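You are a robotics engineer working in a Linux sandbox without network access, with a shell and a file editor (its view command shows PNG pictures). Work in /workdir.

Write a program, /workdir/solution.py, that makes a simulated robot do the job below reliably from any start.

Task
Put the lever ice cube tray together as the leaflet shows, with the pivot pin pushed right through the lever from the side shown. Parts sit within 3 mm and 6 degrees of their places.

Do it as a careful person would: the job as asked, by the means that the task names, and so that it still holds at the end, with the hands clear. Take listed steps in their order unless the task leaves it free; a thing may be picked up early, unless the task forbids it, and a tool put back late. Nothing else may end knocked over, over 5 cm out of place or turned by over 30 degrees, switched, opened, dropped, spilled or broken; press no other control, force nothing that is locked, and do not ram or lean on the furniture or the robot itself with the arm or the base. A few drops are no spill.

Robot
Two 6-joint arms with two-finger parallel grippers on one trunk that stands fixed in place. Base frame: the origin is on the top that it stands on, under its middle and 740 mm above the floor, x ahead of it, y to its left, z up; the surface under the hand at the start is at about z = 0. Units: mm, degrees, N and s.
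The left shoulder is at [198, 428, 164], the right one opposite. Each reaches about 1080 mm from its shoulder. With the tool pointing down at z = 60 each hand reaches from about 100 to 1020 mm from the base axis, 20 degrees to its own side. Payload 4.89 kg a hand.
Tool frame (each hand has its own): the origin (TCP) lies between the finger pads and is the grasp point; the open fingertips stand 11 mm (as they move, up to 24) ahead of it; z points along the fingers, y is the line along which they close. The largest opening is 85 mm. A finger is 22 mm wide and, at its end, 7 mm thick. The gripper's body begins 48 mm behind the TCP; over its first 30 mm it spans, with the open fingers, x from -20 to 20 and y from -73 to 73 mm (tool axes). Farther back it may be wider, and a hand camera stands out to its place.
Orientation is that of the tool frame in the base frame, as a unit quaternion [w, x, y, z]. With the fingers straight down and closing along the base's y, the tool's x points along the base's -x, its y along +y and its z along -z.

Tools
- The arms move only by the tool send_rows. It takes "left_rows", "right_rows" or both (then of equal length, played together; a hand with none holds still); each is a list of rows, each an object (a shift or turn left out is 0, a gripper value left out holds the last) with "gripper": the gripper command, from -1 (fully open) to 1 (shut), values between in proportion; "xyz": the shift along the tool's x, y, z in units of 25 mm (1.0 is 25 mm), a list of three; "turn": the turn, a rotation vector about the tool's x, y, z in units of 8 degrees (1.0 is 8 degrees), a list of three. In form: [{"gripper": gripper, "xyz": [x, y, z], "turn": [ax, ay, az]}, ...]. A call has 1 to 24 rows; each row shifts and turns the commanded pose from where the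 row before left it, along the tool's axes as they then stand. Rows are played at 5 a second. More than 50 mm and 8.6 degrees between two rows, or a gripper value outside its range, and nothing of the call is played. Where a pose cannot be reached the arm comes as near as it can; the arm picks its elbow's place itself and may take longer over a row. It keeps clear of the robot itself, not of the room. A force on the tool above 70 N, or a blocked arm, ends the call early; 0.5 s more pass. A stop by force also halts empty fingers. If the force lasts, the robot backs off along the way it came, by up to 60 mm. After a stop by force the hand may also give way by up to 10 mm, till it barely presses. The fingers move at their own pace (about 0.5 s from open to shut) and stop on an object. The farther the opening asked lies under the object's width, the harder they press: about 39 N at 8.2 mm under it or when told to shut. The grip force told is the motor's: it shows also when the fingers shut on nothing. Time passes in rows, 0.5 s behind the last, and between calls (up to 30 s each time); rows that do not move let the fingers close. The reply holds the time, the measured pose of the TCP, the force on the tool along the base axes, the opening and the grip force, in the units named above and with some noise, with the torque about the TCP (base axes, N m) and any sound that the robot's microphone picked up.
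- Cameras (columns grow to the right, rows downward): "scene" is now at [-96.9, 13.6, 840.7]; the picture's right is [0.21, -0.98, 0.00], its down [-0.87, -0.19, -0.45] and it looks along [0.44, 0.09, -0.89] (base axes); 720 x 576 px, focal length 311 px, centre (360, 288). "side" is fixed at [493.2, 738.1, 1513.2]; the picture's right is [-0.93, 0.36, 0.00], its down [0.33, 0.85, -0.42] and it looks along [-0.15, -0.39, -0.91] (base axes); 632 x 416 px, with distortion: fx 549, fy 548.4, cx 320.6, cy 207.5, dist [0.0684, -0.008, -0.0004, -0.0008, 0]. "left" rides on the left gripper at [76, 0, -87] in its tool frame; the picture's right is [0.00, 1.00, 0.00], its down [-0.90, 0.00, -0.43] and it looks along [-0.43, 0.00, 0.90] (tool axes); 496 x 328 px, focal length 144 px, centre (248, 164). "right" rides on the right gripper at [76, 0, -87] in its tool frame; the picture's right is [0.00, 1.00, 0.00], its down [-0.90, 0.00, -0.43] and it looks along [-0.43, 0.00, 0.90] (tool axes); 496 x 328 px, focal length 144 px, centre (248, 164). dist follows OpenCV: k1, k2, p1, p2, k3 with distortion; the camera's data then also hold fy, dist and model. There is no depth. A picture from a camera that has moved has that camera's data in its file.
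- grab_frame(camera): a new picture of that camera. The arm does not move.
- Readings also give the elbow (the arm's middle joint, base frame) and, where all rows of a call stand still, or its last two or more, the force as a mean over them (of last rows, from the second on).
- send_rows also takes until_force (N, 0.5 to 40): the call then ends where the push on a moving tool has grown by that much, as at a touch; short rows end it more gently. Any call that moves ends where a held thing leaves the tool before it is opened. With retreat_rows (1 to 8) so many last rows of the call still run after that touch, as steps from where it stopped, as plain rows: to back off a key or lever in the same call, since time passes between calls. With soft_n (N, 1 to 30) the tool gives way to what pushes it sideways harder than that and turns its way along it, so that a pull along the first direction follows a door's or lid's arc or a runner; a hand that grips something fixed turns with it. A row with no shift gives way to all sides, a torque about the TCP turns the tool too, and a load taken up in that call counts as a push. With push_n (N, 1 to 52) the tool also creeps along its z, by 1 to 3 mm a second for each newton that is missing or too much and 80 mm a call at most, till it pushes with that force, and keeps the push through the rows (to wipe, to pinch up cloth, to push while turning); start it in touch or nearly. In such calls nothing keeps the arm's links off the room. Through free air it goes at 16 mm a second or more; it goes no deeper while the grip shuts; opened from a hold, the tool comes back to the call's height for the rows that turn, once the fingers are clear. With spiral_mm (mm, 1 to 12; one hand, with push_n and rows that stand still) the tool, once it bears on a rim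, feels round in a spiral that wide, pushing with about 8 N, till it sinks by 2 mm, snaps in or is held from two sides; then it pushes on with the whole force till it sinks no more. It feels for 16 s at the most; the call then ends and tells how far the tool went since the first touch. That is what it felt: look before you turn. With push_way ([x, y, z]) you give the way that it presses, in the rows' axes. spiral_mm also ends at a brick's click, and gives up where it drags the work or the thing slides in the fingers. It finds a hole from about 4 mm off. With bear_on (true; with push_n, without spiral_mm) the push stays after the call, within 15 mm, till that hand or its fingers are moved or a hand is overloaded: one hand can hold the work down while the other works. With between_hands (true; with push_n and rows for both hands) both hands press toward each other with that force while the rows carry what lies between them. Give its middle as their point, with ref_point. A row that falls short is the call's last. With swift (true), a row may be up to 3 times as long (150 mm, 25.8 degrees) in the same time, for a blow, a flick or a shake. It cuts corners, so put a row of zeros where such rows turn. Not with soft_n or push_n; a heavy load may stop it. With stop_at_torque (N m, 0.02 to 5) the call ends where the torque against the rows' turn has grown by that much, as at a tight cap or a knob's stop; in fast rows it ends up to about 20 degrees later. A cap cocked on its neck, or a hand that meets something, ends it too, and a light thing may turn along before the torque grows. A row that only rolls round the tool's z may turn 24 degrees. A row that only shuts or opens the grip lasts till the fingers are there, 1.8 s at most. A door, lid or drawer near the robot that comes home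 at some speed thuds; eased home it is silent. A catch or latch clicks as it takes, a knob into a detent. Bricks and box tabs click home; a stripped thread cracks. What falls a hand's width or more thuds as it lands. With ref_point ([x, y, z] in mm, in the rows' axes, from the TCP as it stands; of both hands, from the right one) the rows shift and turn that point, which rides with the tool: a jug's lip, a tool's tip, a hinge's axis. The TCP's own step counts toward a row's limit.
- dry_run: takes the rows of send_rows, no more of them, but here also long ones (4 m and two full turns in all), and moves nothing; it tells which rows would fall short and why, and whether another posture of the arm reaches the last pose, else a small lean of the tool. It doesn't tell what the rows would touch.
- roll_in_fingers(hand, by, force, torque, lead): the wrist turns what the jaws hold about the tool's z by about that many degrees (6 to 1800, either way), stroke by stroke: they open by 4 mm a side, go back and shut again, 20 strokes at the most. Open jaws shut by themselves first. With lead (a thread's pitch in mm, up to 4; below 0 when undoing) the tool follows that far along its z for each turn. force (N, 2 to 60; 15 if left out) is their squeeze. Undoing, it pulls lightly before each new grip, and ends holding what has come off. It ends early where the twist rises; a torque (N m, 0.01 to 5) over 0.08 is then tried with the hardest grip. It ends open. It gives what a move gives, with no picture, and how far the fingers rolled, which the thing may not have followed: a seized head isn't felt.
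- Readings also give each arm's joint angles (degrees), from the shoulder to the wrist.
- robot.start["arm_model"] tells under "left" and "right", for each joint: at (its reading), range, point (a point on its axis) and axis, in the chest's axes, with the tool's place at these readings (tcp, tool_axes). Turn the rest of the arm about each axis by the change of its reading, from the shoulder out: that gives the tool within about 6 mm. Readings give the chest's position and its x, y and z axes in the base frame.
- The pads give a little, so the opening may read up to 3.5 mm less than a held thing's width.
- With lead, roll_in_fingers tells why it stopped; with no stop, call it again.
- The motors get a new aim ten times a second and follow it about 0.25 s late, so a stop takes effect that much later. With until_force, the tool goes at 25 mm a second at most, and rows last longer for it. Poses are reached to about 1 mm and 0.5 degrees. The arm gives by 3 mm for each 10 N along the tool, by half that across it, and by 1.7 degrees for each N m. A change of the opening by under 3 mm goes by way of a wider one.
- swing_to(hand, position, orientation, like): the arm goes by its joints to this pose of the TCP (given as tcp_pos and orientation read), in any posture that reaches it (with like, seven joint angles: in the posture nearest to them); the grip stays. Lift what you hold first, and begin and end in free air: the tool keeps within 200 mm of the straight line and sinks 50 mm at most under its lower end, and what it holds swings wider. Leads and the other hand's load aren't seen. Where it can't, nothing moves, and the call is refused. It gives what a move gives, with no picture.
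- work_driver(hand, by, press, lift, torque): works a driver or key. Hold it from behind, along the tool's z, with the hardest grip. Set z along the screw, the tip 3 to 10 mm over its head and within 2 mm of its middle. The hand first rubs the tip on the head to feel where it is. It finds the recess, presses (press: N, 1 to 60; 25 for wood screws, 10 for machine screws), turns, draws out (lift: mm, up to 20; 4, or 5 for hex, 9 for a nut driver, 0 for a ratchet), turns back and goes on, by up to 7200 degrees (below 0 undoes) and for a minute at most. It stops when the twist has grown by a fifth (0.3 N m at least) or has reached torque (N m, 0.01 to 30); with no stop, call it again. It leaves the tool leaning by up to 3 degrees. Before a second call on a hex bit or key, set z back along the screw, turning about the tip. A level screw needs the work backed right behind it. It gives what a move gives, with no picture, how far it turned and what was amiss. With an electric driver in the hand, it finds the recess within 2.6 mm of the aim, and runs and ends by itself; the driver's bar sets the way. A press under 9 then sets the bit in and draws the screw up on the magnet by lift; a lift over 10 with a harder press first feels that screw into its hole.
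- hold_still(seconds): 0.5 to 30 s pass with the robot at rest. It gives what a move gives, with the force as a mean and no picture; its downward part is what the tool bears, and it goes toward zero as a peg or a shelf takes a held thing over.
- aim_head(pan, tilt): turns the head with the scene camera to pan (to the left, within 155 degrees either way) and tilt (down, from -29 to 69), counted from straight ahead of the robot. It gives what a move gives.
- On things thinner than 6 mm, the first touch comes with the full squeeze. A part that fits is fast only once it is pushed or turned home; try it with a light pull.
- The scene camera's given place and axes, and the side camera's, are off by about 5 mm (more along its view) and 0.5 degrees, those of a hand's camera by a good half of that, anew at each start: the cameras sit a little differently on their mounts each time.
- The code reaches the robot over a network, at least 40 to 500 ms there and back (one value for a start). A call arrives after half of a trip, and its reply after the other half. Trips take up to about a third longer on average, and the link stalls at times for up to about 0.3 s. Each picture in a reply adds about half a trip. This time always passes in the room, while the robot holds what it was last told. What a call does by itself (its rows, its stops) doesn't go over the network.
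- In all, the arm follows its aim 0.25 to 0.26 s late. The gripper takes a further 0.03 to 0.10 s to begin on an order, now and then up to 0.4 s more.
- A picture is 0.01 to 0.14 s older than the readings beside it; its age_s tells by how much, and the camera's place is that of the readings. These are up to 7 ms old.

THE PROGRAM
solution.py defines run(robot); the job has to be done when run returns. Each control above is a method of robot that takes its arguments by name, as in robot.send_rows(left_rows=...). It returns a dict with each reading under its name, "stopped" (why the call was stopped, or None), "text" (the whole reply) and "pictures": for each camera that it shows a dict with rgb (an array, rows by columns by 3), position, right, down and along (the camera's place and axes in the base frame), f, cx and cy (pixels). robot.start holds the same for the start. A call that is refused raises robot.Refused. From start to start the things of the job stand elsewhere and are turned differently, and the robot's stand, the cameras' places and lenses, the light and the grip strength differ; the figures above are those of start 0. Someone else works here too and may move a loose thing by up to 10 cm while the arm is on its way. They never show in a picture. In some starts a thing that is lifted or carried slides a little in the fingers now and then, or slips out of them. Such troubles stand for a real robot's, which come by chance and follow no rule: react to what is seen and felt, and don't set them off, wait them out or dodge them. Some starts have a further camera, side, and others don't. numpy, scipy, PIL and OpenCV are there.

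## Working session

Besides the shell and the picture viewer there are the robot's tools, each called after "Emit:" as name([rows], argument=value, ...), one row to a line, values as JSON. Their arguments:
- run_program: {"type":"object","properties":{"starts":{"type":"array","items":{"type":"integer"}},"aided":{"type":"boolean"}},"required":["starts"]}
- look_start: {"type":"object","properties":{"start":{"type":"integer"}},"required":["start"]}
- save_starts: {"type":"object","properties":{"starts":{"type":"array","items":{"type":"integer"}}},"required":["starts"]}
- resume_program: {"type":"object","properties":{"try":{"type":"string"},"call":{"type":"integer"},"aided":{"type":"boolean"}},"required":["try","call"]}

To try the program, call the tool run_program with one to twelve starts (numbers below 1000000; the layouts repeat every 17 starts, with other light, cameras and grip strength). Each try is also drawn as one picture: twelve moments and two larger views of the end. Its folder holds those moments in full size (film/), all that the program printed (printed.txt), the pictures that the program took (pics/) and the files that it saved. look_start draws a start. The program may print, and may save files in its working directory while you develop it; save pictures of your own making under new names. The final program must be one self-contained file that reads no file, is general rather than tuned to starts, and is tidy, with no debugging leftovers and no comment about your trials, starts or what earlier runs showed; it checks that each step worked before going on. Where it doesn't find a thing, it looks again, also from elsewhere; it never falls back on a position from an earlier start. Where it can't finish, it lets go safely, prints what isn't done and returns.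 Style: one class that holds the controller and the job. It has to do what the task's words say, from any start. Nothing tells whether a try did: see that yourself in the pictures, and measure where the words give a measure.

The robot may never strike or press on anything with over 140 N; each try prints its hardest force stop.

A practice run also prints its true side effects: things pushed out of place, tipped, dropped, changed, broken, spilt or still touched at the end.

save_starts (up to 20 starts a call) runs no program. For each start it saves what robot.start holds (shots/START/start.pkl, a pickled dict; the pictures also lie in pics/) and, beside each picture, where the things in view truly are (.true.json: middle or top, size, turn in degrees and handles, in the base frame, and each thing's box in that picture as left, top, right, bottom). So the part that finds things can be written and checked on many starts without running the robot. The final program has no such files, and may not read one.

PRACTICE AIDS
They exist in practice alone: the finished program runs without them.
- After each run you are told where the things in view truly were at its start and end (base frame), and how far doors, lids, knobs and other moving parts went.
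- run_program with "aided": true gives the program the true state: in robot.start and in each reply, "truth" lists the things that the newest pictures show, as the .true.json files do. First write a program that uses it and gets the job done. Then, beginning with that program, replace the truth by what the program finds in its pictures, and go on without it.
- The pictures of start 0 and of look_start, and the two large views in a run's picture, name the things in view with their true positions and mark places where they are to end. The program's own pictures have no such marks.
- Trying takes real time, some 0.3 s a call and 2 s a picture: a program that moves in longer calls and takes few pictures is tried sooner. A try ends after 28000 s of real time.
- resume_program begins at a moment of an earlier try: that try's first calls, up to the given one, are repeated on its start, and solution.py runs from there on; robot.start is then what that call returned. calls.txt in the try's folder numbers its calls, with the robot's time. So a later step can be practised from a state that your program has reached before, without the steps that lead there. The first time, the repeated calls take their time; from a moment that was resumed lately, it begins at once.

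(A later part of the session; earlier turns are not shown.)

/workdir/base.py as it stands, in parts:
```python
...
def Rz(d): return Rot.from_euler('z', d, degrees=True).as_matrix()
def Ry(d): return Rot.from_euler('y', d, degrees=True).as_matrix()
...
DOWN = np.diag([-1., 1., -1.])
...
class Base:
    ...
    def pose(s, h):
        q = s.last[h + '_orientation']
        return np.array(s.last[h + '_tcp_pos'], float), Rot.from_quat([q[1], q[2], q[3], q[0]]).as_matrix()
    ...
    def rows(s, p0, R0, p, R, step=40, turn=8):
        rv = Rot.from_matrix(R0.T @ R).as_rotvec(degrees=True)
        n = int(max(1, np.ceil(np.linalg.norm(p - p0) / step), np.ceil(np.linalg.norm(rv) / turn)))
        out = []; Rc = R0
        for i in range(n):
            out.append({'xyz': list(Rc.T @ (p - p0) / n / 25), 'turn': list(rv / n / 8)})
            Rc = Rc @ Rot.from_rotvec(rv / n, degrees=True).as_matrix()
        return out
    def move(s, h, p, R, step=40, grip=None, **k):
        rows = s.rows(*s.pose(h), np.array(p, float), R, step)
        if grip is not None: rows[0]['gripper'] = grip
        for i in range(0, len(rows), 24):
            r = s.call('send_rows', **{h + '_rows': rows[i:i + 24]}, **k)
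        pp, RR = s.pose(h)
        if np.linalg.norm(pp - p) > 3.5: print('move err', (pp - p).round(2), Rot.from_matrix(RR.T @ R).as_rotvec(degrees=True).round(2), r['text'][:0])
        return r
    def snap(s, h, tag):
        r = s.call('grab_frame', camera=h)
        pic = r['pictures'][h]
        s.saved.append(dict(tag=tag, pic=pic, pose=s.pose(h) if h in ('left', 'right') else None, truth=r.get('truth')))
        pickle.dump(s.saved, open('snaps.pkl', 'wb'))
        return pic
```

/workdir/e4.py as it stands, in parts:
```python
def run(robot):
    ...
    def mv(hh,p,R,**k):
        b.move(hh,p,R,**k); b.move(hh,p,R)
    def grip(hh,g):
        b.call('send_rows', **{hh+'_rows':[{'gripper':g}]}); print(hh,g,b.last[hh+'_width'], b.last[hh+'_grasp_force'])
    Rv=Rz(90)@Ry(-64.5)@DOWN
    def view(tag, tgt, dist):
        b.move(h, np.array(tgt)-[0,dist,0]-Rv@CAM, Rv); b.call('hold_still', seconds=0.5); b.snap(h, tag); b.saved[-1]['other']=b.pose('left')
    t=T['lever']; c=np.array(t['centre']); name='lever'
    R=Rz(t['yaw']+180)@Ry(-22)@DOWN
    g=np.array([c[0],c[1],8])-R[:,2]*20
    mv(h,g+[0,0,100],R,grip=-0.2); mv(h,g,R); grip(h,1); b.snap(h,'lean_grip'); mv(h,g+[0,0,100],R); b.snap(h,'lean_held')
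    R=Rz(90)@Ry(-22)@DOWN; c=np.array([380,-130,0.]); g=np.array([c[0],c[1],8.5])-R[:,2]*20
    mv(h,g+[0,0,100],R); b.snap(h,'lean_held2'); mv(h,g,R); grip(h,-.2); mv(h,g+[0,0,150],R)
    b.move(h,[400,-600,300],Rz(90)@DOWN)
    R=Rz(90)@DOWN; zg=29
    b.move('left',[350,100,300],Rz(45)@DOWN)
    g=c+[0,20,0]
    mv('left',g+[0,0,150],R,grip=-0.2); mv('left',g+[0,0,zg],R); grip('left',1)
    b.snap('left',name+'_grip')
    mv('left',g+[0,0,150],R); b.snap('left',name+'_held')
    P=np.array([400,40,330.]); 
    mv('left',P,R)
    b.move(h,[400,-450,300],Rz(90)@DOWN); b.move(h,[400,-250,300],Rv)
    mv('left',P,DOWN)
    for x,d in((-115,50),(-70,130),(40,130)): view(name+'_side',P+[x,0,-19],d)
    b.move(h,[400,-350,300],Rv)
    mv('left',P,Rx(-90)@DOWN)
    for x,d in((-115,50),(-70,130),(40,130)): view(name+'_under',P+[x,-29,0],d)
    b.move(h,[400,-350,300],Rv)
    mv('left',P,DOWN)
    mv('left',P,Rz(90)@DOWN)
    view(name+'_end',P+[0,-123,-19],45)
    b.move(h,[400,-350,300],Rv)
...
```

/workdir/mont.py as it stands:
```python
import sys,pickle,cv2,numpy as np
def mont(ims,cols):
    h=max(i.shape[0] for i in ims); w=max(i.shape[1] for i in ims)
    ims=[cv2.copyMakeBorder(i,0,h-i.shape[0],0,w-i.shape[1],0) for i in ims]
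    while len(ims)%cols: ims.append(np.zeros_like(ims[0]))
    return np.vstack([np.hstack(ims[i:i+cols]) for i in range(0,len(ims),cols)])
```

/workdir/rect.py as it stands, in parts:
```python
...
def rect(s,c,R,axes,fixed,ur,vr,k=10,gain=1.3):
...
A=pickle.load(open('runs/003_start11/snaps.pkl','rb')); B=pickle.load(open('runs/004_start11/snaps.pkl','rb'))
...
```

View /workdir/v/a.png

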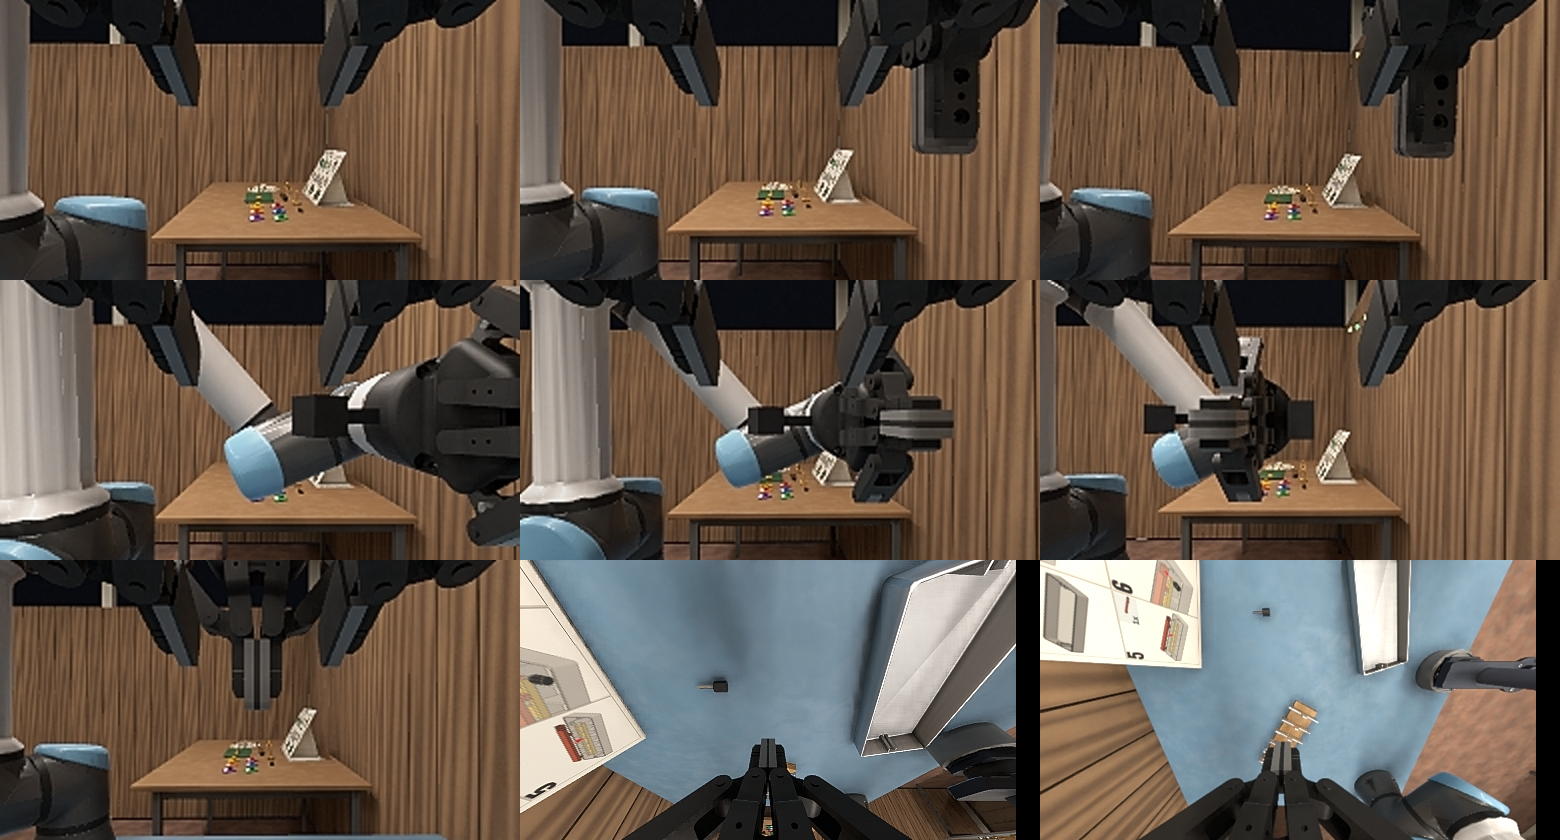

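```bash
cd /workdir; cat > kin.py <<'EOF'
import numpy as np
from base import Rz,Ry,Rx,DOWN
def ik(hand,p,R):
    m=np.array([1,-1. if hand=='left' else 1,1]); p=p*m; R=R*m[:,None]*m
    z=R[:,2]; W=p-242*z-[60,-420,164]
    rho=np.hypot(*W[:2])
    if rho<140: return None
    phi=np.arctan2(W[1],W[0])-np.arcsin(134/rho)
    f=np.array([np.cos(phi),np.sin(phi),0]); l=np.array([-f[1],f[0],0])
    n=np.cross(z,l); n/=np.linalg.norm(n)
    u,v=(W-100*n)@f,(W-100*n)[2]; d=np.hypot(u,v)
    c=(d*d-425**2-392**2)/(2*425*392)
    if abs(c)>1: return None
    el=np.arccos(c); sh=np.arctan2(u,v)-np.arctan2(392*np.sin(el),425+392*c)
    w1=sh+el+np.arctan2(n[2],n@f)
    w3=np.arctan2(np.cross(n,-R[:,0])@z,n@-R[:,0])
    return np.degrees([phi,sh,el,w1,np.arccos(z@l),w3]),d
if __name__=='__main__':
    import pickle
    np.set_printoptions(precision=1,suppress=True)
    for s in (0,3):
        d=pickle.load(open(f'shots/{s}/start.pkl','rb'))
        for h in('left','right'): print(ik(h,np.array(d[h+'_tcp_pos']),DOWN),d[h+'_joint angles'])
    for lean in (-30,-22,0,10,15,22,30):
        R=Rz(106)@Ry(lean)@DOWN; print(lean,ik('right',np.array([260,-394,8])-R[:,2]*20,R))
    for r,z in((250,30),(225,54),(200,71),(175,200),(180,200)): print(ik('right',np.array([60+r,-420,z]),DOWN))
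EOF
python3 kin.py
```

```text
(array([-93.3, -13.1, 116.7, 103.6,  90. , -93.3]), np.float64(429.90846162285595)) [-93.3, -13.1, 0.0, 116.6, 103.6, 90.0, -93.3]
(array([39.9, 21.3, 78.7, 99.9, 90. , 39.9]), np.float64(632.1873495245546)) [39.9, 21.3, 0.0, 78.7, 99.9, 90.0, 39.9]
(array([ -1.7,   3.7,  99.5, 103.2,  90. ,  -1.7]), np.float64(528.5260754354035)) [-1.7, 3.7, 0.0, 99.5, 103.3, 90.0, -1.6]
(array([-60.2,   2.8,  95.1,  97.8,  90. , -60.2]), np.float64(552.2029222568075)) [-60.3, 2.7, 0.0, 95.1, 97.8, 90.0, -60.3]
-30 (array([ -54.4,  -19.4,  155.5,  107.5,   80.4, -162.9]), np.float64(176.57693935315305))
-22 (array([ -51.2,  -27.3,  158.1,  110.3,   81.6, -158.7]), np.float64(158.82284854630845))
0 (array([ -34.2,  -40.3,  164.1,  123.8,   90. , -140.2]), np.float64(117.51463785304861))
10 (array([ -21.7,  -36.4,  166.2,  135.9,   97.9, -128.1]), np.float64(103.65415374139333))
15 (array([ -14.6,  -31.6,  166.9,  143.1,  102.9, -121.5]), np.float64(99.12285948788922))
22 (array([  -4.7,  -22.6,  167.2,  152.7,  110.5, -112.1]), np.float64(96.67374333874392))
30 (array([   6. ,  -11.7,  166.7,  160.7,  119.5, -101.5]), np.float64(100.02935523001271))
(array([-32.4, -21.4, 158.6, 137.2,  90. , -32.4]), np.float64(154.90997686891137))
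(array([-36.6, -35.8, 158.7, 122.9,  90. , -36.6]), np.float64(154.73805111866102))
(array([-42.1, -49.2, 158.4, 109.1,  90. , -42.1]), np.float64(156.68617065731124))
(array([-50. , -61.2, 140.4,  79.2,  90. , -50. ]), np.float64(278.28343378568337))
(array([-48.1, -59.6, 140.4,  80.7,  90. , -48.1]), np.float64(278.73170128258147))
```

```bash
cd /workdir; cat > e6.py <<'EOF'
LEV=[(143,-196,136),(144,-189,134),(106,-209,-149),(191,-496,-101),(192,-307,157),(72,-253,-161),(112,-233,40),(226,-288,18),(164,-235,-104),(260,-394,-74),(-8,-258,-22),(163,-261,-21),(47,-212,32),(228,-357,-71)]
def run(robot):
    b = Base(robot)
    h = 'right'
    b.move('left', [300,750,340], DOWN)
    b.move(h, [400,-300,200], DOWN); b.move(h, [400,-300,200], DOWN)
    def dry(path):
        p,R=b.pose(h); rows=[]
        for q,Q in path:
            rows+=b.rows(p,R,np.array(q,float),Q,step=1000,turn=170); p,R=np.array(q,float),Q
        return robot.dry_run(right_rows=rows)['text']
    out=[]
    for x,y,yaw in LEV:
        for flip in (0,180):
            for off in (-60,0,60):
                line=''
                for lean in (-40,-25,-12,0,12,25,40):
                    R=Rz(yaw+180+flip)@Ry(lean)@DOWN
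                    g=np.array([x,y,10])+Rz(yaw)@[off,0,0]-R[:,2]*20
                    k=ik(h,g,R)
                    if k is None or k[1]<156: line+='  .  '; continue
                    if abs(k[0][5])>174: line+='  w  '; continue
                    u=g-[60,-420,0]; u[2]=0; u/=np.linalg.norm(u)
                    o=np.array([60,-420,130])+u*380
                    psi=k[0][0]-k[0][5]
                    t=dry([(o,Rz(psi/2)@DOWN),(o,R),(g+[0,0,40],R),(g,R)])
                    ok=t.startswith('every'); line+='  Y  ' if ok else '  '+t[t.find('row ')+4]+('j' if 'joint' in t else 'b')+' '
                    out.append((x,y,yaw,flip,off,lean,g,R,t))
                print(x,y,yaw,'%3d %3d'%(flip,off),line)
    pickle.dump(out,open('dry.pkl','wb'))
EOF
(cat base.py; sed -n '3,19p' kin.py; cat e6.py) > solution.py; python3 -c "import solution"; python3 -c "
from mont import *
S=pickle.load(open('runs/005_start11/snaps.pkl','rb'))
g=lambda s:s['pic']['rgb'][:,100:400,::-1]
cv2.imwrite('v/a.png',mont([g(S[i]) for i in (10,11,15,16,22)],5))
"
```

```text
(no output)
```

Emit:
run_program(starts=[11])

```text
start 11: the program ran to its end; ended at 63 s after 176 calls; force stops 0; side effects: none; picture: runs/008_start11/film.png
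truly, at the start (base frame, mm): ice cube pan middle [196.0, -126.0, 19.0], turned -72.0 degrees; slotted spine middle [486.0, -425.0, 36.0], turned -94.0 degrees; divider middle [452.0, 298.0, 29.0], turned -119.0 degrees; divider middle [432.0, 261.0, 29.0], turned -119.0 degrees; divider middle [412.0, 224.0, 29.0], turned -119.0 degrees; divider middle [391.0, 188.0, 29.0], turned -119.0 degrees; divider middle [371.0, 151.0, 29.0], turned -119.0 degrees; divider middle [351.0, 114.0, 29.0], turned -119.0 degrees; link rail middle [384.0, -355.0, 18.0], turned -101.0 degrees; lever middle [260.0, -394.0, 10.0], turned -74.0 degrees; pivot pin middle [457.0, -126.0, 7.0], turned -89.0 degrees; leaflet middle [670.0, -233.0, 133.0], turned -103.0 degrees; divider stand middle [402.0, 206.0, 9.0], turned -119.0 degrees; spine stand middle [486.0, -425.0, 8.0], turned -94.0 degrees; rail rest middle [384.0, -355.0, 6.0], turned -101.0 degrees
truly, at the end (base frame, mm): ice cube pan middle [196.0, -126.0, 19.0], turned -72.0 degrees; slotted spine middle [486.0, -425.0, 36.0], turned -94.0 degrees; divider middle [452.0, 298.0, 29.0], turned -119.0 degrees; divider middle [432.0, 261.0, 29.0], turned -119.0 degrees; divider middle [412.0, 224.0, 29.0], turned -119.0 degrees; divider middle [391.0, 188.0, 29.0], turned -119.0 degrees; divider middle [371.0, 151.0, 29.0], turned -119.0 degrees; divider middle [351.0, 114.0, 29.0], turned -119.0 degrees; link rail middle [384.0, -355.0, 18.0], turned -101.0 degrees; lever middle [260.0, -394.0, 10.0], turned -74.0 degrees; pivot pin middle [457.0, -126.0, 7.0], turned -89.0 degrees; rail rest middle [384.0, -355.0, 6.0], turned -101.0 degrees; spine stand middle [486.0, -425.0, 8.0], turned -94.0 degrees; leaflet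 middle [670.0, -233.0, 133.0], turned -103.0 degrees
   3b   Y  
112 -233 40 180   0   .    .    .    .    3b   Y    Y  
112 -233 40 180  60   .    .    .    .    Y    Y    Y  
226 -288 18   0 -60   2j   2j   .    .    .    .    .  
226 -288 18   0   0   2j   2j   2j   .    .    .    .  
226 -288 18   0  60   Y    Y    Y    Y    .    .    .  
226 -288 18 180 -60   .    .    .    .    .    4b   Y  
226 -288 18 180   0   .    .    .    .    Y    Y    Y  
226 -288 18 180  60   .    .    .    Y    Y    Y    Y  
164 -235 -104   0 -60   .    .    .    Y    Y    Y    Y  
164 -235 -104   0   0   .    .    .    .    Y    Y    Y  
164 -235 -104   0  60   .    .    .    .    .    Y    Y  
164 -235 -104 180 -60   Y    Y    Y    Y    .    .    .  
164 -235 -104 180   0   Y    Y    Y    .    .    .    .  
164 -235 -104 180  60   Y    Y    .    .    .    .    .  
260 -394 -74   0 -60   3b   .    .    .    .    .    Y  
260 -394 -74   0   0   Y    Y    .    .    .    .    .  
260 -394 -74   0  60   Y    Y    Y    .    .    .    .  
260 -394 -74 180 -60   Y    .    .    .    .    .    3b 
260 -394 -74 180   0   .    .    .    .    .    3b   Y  
260 -394 -74 180  60   .    .    .    .    Y    Y    Y  
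-8 -258 -22   0 -60   .    .    .    .    Y    Y    2b 
-8 -258 -22   0   0   .    .    .    .    .    Y    2b 
-8 -258 -22   0  60   .    .    .    .    .    .    2b 
-8 -258 -22 180 -60   Y    Y    Y    .    .    .    .  
-8 -258 -22 180   0   2b   Y    .    .    .    .    .  
-8 -258 -22 180  60   1b   .    .    .    .    .    .  
163 -261 -21   0 -60   3b   .    .    .    .    .    .  
163 -261 -21   0   0   Y    3b   .    .    .    .    .  
163 -261 -21   0  60   Y    Y    Y    .    .    .    .  
163 -261 -21 180 -60   .    .    .    .    .    .    3b 
163 -261 -21 180   0   .    .    .    .    .    3b   4b 
163 -261 -21 180  60   .    .    .    .    4b   Y    Y  
47 -212 32   0 -60   1b   1b   .    .    .    .    .  
47 -212 32   0   0   Y    Y    2b   .    .    .    .  
47 -212 32   0  60   Y    Y    Y    .    .    .    .  
47 -212 32 180 -60   .    .    .    .    .    1b   1b 
47 -212 32 180   0   .    .    .    .    2b   Y    Y  
47 -212 32 180  60   .    .    .    .    Y    Y    Y  
228 -357 -71   0 -60   .    .    .    .    .    .    Y  
228 -357 -71   0   0   3b   .    .    .    .    .    .  
228 -357 -71   0  60   Y    4b   .    .    .    .    .  
228 -357 -71 180 -60   Y    .    .    .    .    .    .  
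228 -357 -71 180   0   .    .    .    .    .    .    3b 
228 -357 -71 180  60   .    .    .    .    .    3b   Y
```

View /workdir/v/a.png

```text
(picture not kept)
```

```bash
cd /workdir; cat runs/008*/printed.txt | tr -s ' ' | paste - - - | cut -c1-200
```

```text
143 -196 136 0 -60 Y . . . . . 3b 	143 -196 136 0 0 Y Y Y . . . . 	143 -196 136 0 60 2b 3b Y Y . . . 
143 -196 136 180 -60 3b . . . . . Y 	143 -196 136 180 0 . . . . Y Y Y 	143 -196 136 180 60 . . . Y Y Y 2b 
144 -189 134 0 -60 Y Y . . . . 3b 	144 -189 134 0 0 Y Y Y . . . . 	144 -189 134 0 60 2b 3b Y Y . . . 
144 -189 134 180 -60 3b . . . . Y Y 	144 -189 134 180 0 . . . . Y Y Y 	144 -189 134 180 60 . . . Y Y Y 2b 
106 -209 -149 0 -60 . . . Y Y Y Y 	106 -209 -149 0 0 . . . . Y Y Y 	106 -209 -149 0 60 . . . . . 3b Y 
106 -209 -149 180 -60 w w w Y . . . 	106 -209 -149 180 0 w w Y . . . . 	106 -209 -149 180 60 w w . . . . . 
191 -496 -101 0 -60 . . . . . . . 	191 -496 -101 0 0 w . . . . . . 	191 -496 -101 0 60 w w . . . . . 
191 -496 -101 180 -60 . . . . . . . 	191 -496 -101 180 0 . . . . . . 3b 	191 -496 -101 180 60 . . . . . 3b Y 
192 -307 157 0 -60 . . . . 4b Y Y 	192 -307 157 0 0 . . . . . 3b Y 	192 -307 157 0 60 . . . . . . 3b 
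192 -307 157 180 -60 w w Y . . . . 	192 -307 157 180 0 w w . . . . . 	192 -307 157 180 60 w . . . . . . 
72 -253 -161 0 -60 . . . . 3b Y Y 	72 -253 -161 0 0 . . . . . 3b 3b 	72 -253 -161 0 60 . . . . . . 1b 
72 -253 -161 180 -60 w w w . . . . 	72 -253 -161 180 0 w w . . . . . 	72 -253 -161 180 60 w . . . . . . 
112 -233 40 0 -60 w 2j . . . . . 	112 -233 40 0 0 w w 2j . . . . 	112 -233 40 0 60 w w w . . . . 
112 -233 40 180 -60 . . . . . 3b Y 	112 -233 40 180 0 . . . . 3b Y Y 	112 -233 40 180 60 . . . . Y Y Y 
226 -288 18 0 -60 2j 2j . . . . . 	226 -288 18 0 0 2j 2j 2j . . . . 	226 -288 18 0 60 Y Y Y Y . . . 
226 -288 18 180 -60 . . . . . 4b Y 	226 -288 18 180 0 . . . . Y Y Y 	226 -288 18 180 60 . . . Y Y Y Y 
164 -235 -104 0 -60 . . . Y Y Y Y 	164 -235 -104 0 0 . . . . Y Y Y 	164 -235 -104 0 60 . . . . . Y Y 
164 -235 -104 180 -60 Y Y Y Y . . . 	164 -235 -104 180 0 Y Y Y . . . . 	164 -235 -104 180 60 Y Y . . . . . 
260 -394 -74 0 -60 3b . . . . . Y 	260 -394 -74 0 0 Y Y . . . . . 	260 -394 -74 0 60 Y Y Y . . . . 
260 -394 -74 180 -60 Y . . . . . 3b 	260 -394 -74 180 0 . . . . . 3b Y 	260 -394 -74 180 60 . . . . Y Y Y 
-8 -258 -22 0 -60 . . . . Y Y 2b 	-8 -258 -22 0 0 . . . . . Y 2b 	-8 -258 -22 0 60 . . . . . . 2b 
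-8 -258 -22 180 -60 Y Y Y . . . . 	-8 -258 -22 180 0 2b Y . . . . . 	-8 -258 -22 180 60 1b . . . . . . 
163 -261 -21 0 -60 3b . . . . . . 	163 -261 -21 0 0 Y 3b . . . . . 	163 -261 -21 0 60 Y Y Y . . . . 
163 -261 -21 180 -60 . . . . . . 3b 	163 -261 -21 180 0 . . . . . 3b 4b 	163 -261 -21 180 60 . . . . 4b Y Y 
47 -212 32 0 -60 1b 1b . . . . . 	47 -212 32 0 0 Y Y 2b . . . . 	47 -212 32 0 60 Y Y Y . . . . 
47 -212 32 180 -60 . . . . . 1b 1b 	47 -212 32 180 0 . . . . 2b Y Y 	47 -212 32 180 60 . . . . Y Y Y 
228 -357 -71 0 -60 . . . . . . Y 	228 -357 -71 0 0 3b . . . . . . 	228 -357 -71 0 60 Y 4b . . . . . 
228 -357 -71 180 -60 Y . . . . . . 	228 -357 -71 180 0 . . . . . . 3b 	228 -357 -71 180 60 . . . . . 3b Y 
```

```bash
cd /workdir; python3 - <<'EOF'
s=open('e4.py').read()
s=s.replace("Ry(-22)","Ry(-14)").replace("g=np.array([c[0],c[1],8])-R[:,2]*20","g=np.array([c[0],c[1],10])+Rz(t['yaw'])@[60,0,0]-R[:,2]*20")
s=s.replace("mv(h,g+[0,0,100],R,grip=-0.2); mv(h,g,R); grip(h,1); b.snap(h,'lean_grip'); mv(h,g+[0,0,100],R); b.snap(h,'lean_held')","mv(h,[400,-450,130],R); mv(h,g+[0,0,40],R,grip=-0.2); mv(h,g,R); grip(h,1); b.snap(h,'lean_grip'); mv(h,g+[0,0,50],R); b.snap(h,'lean_held'); mv(h,[350,-450,130],R)")
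s=s.replace("g=np.array([c[0],c[1],8.5])-R[:,2]*20","g=np.array([c[0],c[1]-60,10.5])-R[:,2]*20")
s=s.replace("for x,d in((-115,50),(-70,130),(40,130))","for x,d in((-115,50),(-80,130),(-30,165))")
open('e4.py','w').write(s)
EOF
cat base.py e4.py > solution.py
```

```text
(no output)
```

Emit:
run_program(starts=[11], aided=true)

```text
start 11: the program ran to its end; ended at 109 s after 71 calls; force stops 0; side effects: cube lever is still touched; picture: runs/009_start11/film.png
truly, at the start (base frame, mm): ice cube pan middle [196.0, -126.0, 19.0], turned -72.0 degrees; slotted spine middle [486.0, -425.0, 36.0], turned -94.0 degrees; divider middle [452.0, 298.0, 29.0], turned -119.0 degrees; divider middle [432.0, 261.0, 29.0], turned -119.0 degrees; divider middle [412.0, 224.0, 29.0], turned -119.0 degrees; divider middle [391.0, 188.0, 29.0], turned -119.0 degrees; divider middle [371.0, 151.0, 29.0], turned -119.0 degrees; divider middle [351.0, 114.0, 29.0], turned -119.0 degrees; link rail middle [384.0, -355.0, 18.0], turned -101.0 degrees; lever middle [260.0, -394.0, 10.0], turned -74.0 degrees; pivot pin middle [457.0, -126.0, 7.0], turned -89.0 degrees; leaflet middle [670.0, -233.0, 133.0], turned -103.0 degrees; divider stand middle [402.0, 206.0, 9.0], turned -119.0 degrees; spine stand middle [486.0, -425.0, 8.0], turned -94.0 degrees; rail rest middle [384.0, -355.0, 6.0], turned -101.0 degrees
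truly, at the end (base frame, mm): ice cube pan middle [196.0, -126.0, 19.0], turned -72.0 degrees; slotted spine middle [486.0, -425.0, 36.0], turned -94.0 degrees; divider middle [452.0, 298.0, 29.0], turned -119.0 degrees; divider middle [432.0, 261.0, 29.0], turned -119.0 degrees; divider middle [412.0, 224.0, 29.0], turned -119.0 degrees; divider middle [391.0, 188.0, 29.0], turned -119.0 degrees; divider middle [371.0, 151.0, 29.0], turned -119.0 degrees; divider middle [351.0, 114.0, 29.0], turned -119.0 degrees; link rail middle [384.0, -355.0, 18.0], turned -101.0 degrees; lever middle [399.0, 7.0, 340.0], turned -91.0 degrees; pivot pin middle [457.0, -126.0, 7.0], turned -89.0 degrees; rail rest middle [384.0, -355.0, 6.0], turned -101.0 degrees; spine stand middle [486.0, -425.0, 8.0], turned -94.0 degrees; leaflet middle [670.0, -233.0, 133.0], turned -103.0 degrees; divider stand middle [402.0, 206.0, 9.0], turned -119.0 degrees
right 1 22.1 29.0
right -0.2 51.2 0.1
move err [ 0.1   2.44 -3.21] [-0.08 -0.76  0.01] 
left 1 22.1 28.7
```

```bash
cd /workdir; python3 -c "
from mont import *
S=pickle.load(open('runs/009_start11/snaps.pkl','rb'))
f=lambda s,k=1:cv2.resize(s['pic']['rgb'][::k,::k,::-1][114:214,118:378],None,fx=2.2,fy=2.2,interpolation=cv2.INTER_CUBIC)
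g=lambda s:s['pic']['rgb'][:220,:,::-1]
cv2.imwrite('v/a.png',mont([f(s,-1) for s in S[5:12]]+[g(S[2]),g(S[12])],3))
"
```

```text
(no output)
```

View /workdir/v/a.png

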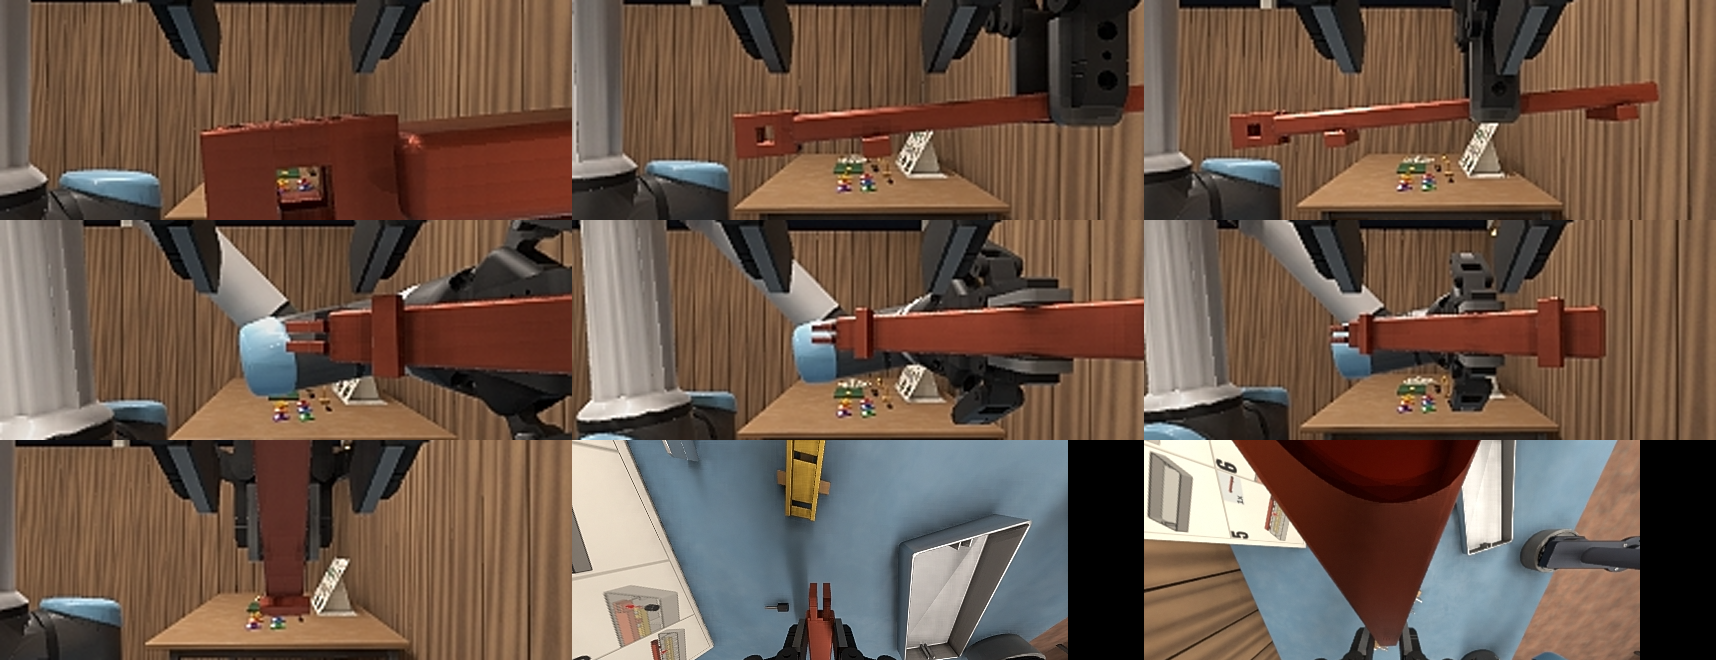

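```bash
cd /workdir; cat > t2.py <<'EOF'
from rect import *
C=pickle.load(open('runs/009_start11/snaps.pkl','rb'))
p,R=C[6]['other']; print(p)
Rl=Rz(180)@Ry(4.6)
c=p+[-20,0,-31.2]
a=rect(C[5],c,Rl,(0,2),6.5,(65,110),(-4,24),12)
b=rect(C[6],c,Rl,(0,2),6.5,(10,110),(-4,24),12)
d=rect(C[7],c,Rl,(0,2),11,(-110,110),(-6,26),7.9)
lv=np.array([260,-394,0.]); R=Rz(-74)
e=rect(B[16],lv,R,(0,1),19,(45,110),(-20,20),9)
f=rect(B[14],lv,R,(0,1),17,(-110,-45),(-20,20),9)
rl=np.array([384,-355,12.]); R=Rz(-101)
g=rect(B[12],rl,R,(0,1),11,(-102,-10),(-20,20),9.4); h=rect(B[13],rl,R,(0,1),5,(10,102),(-20,20),9.4)
pin=np.array([457,-126,7.5]); i=rect(A[14],pin,Rz(1),(0,2),0,(-28,28),(-12,12),9)
from mont import mont
W=1740
pad=lambda im:cv2.copyMakeBorder(im,0,0,0,W-im.shape[1],0) if im.shape[1]<W else im[:,:W]
cv2.imwrite('v/a.png',np.vstack([pad(np.hstack([a,b])),pad(d),pad(np.hstack([f,e,cv2.copyMakeBorder(i,0,e.shape[0]-i.shape[0],0,0,0)])),pad(np.hstack([g,h]))]))
EOF
python3 t2.py
```

```text
[399.8  40.4 329.9]
```

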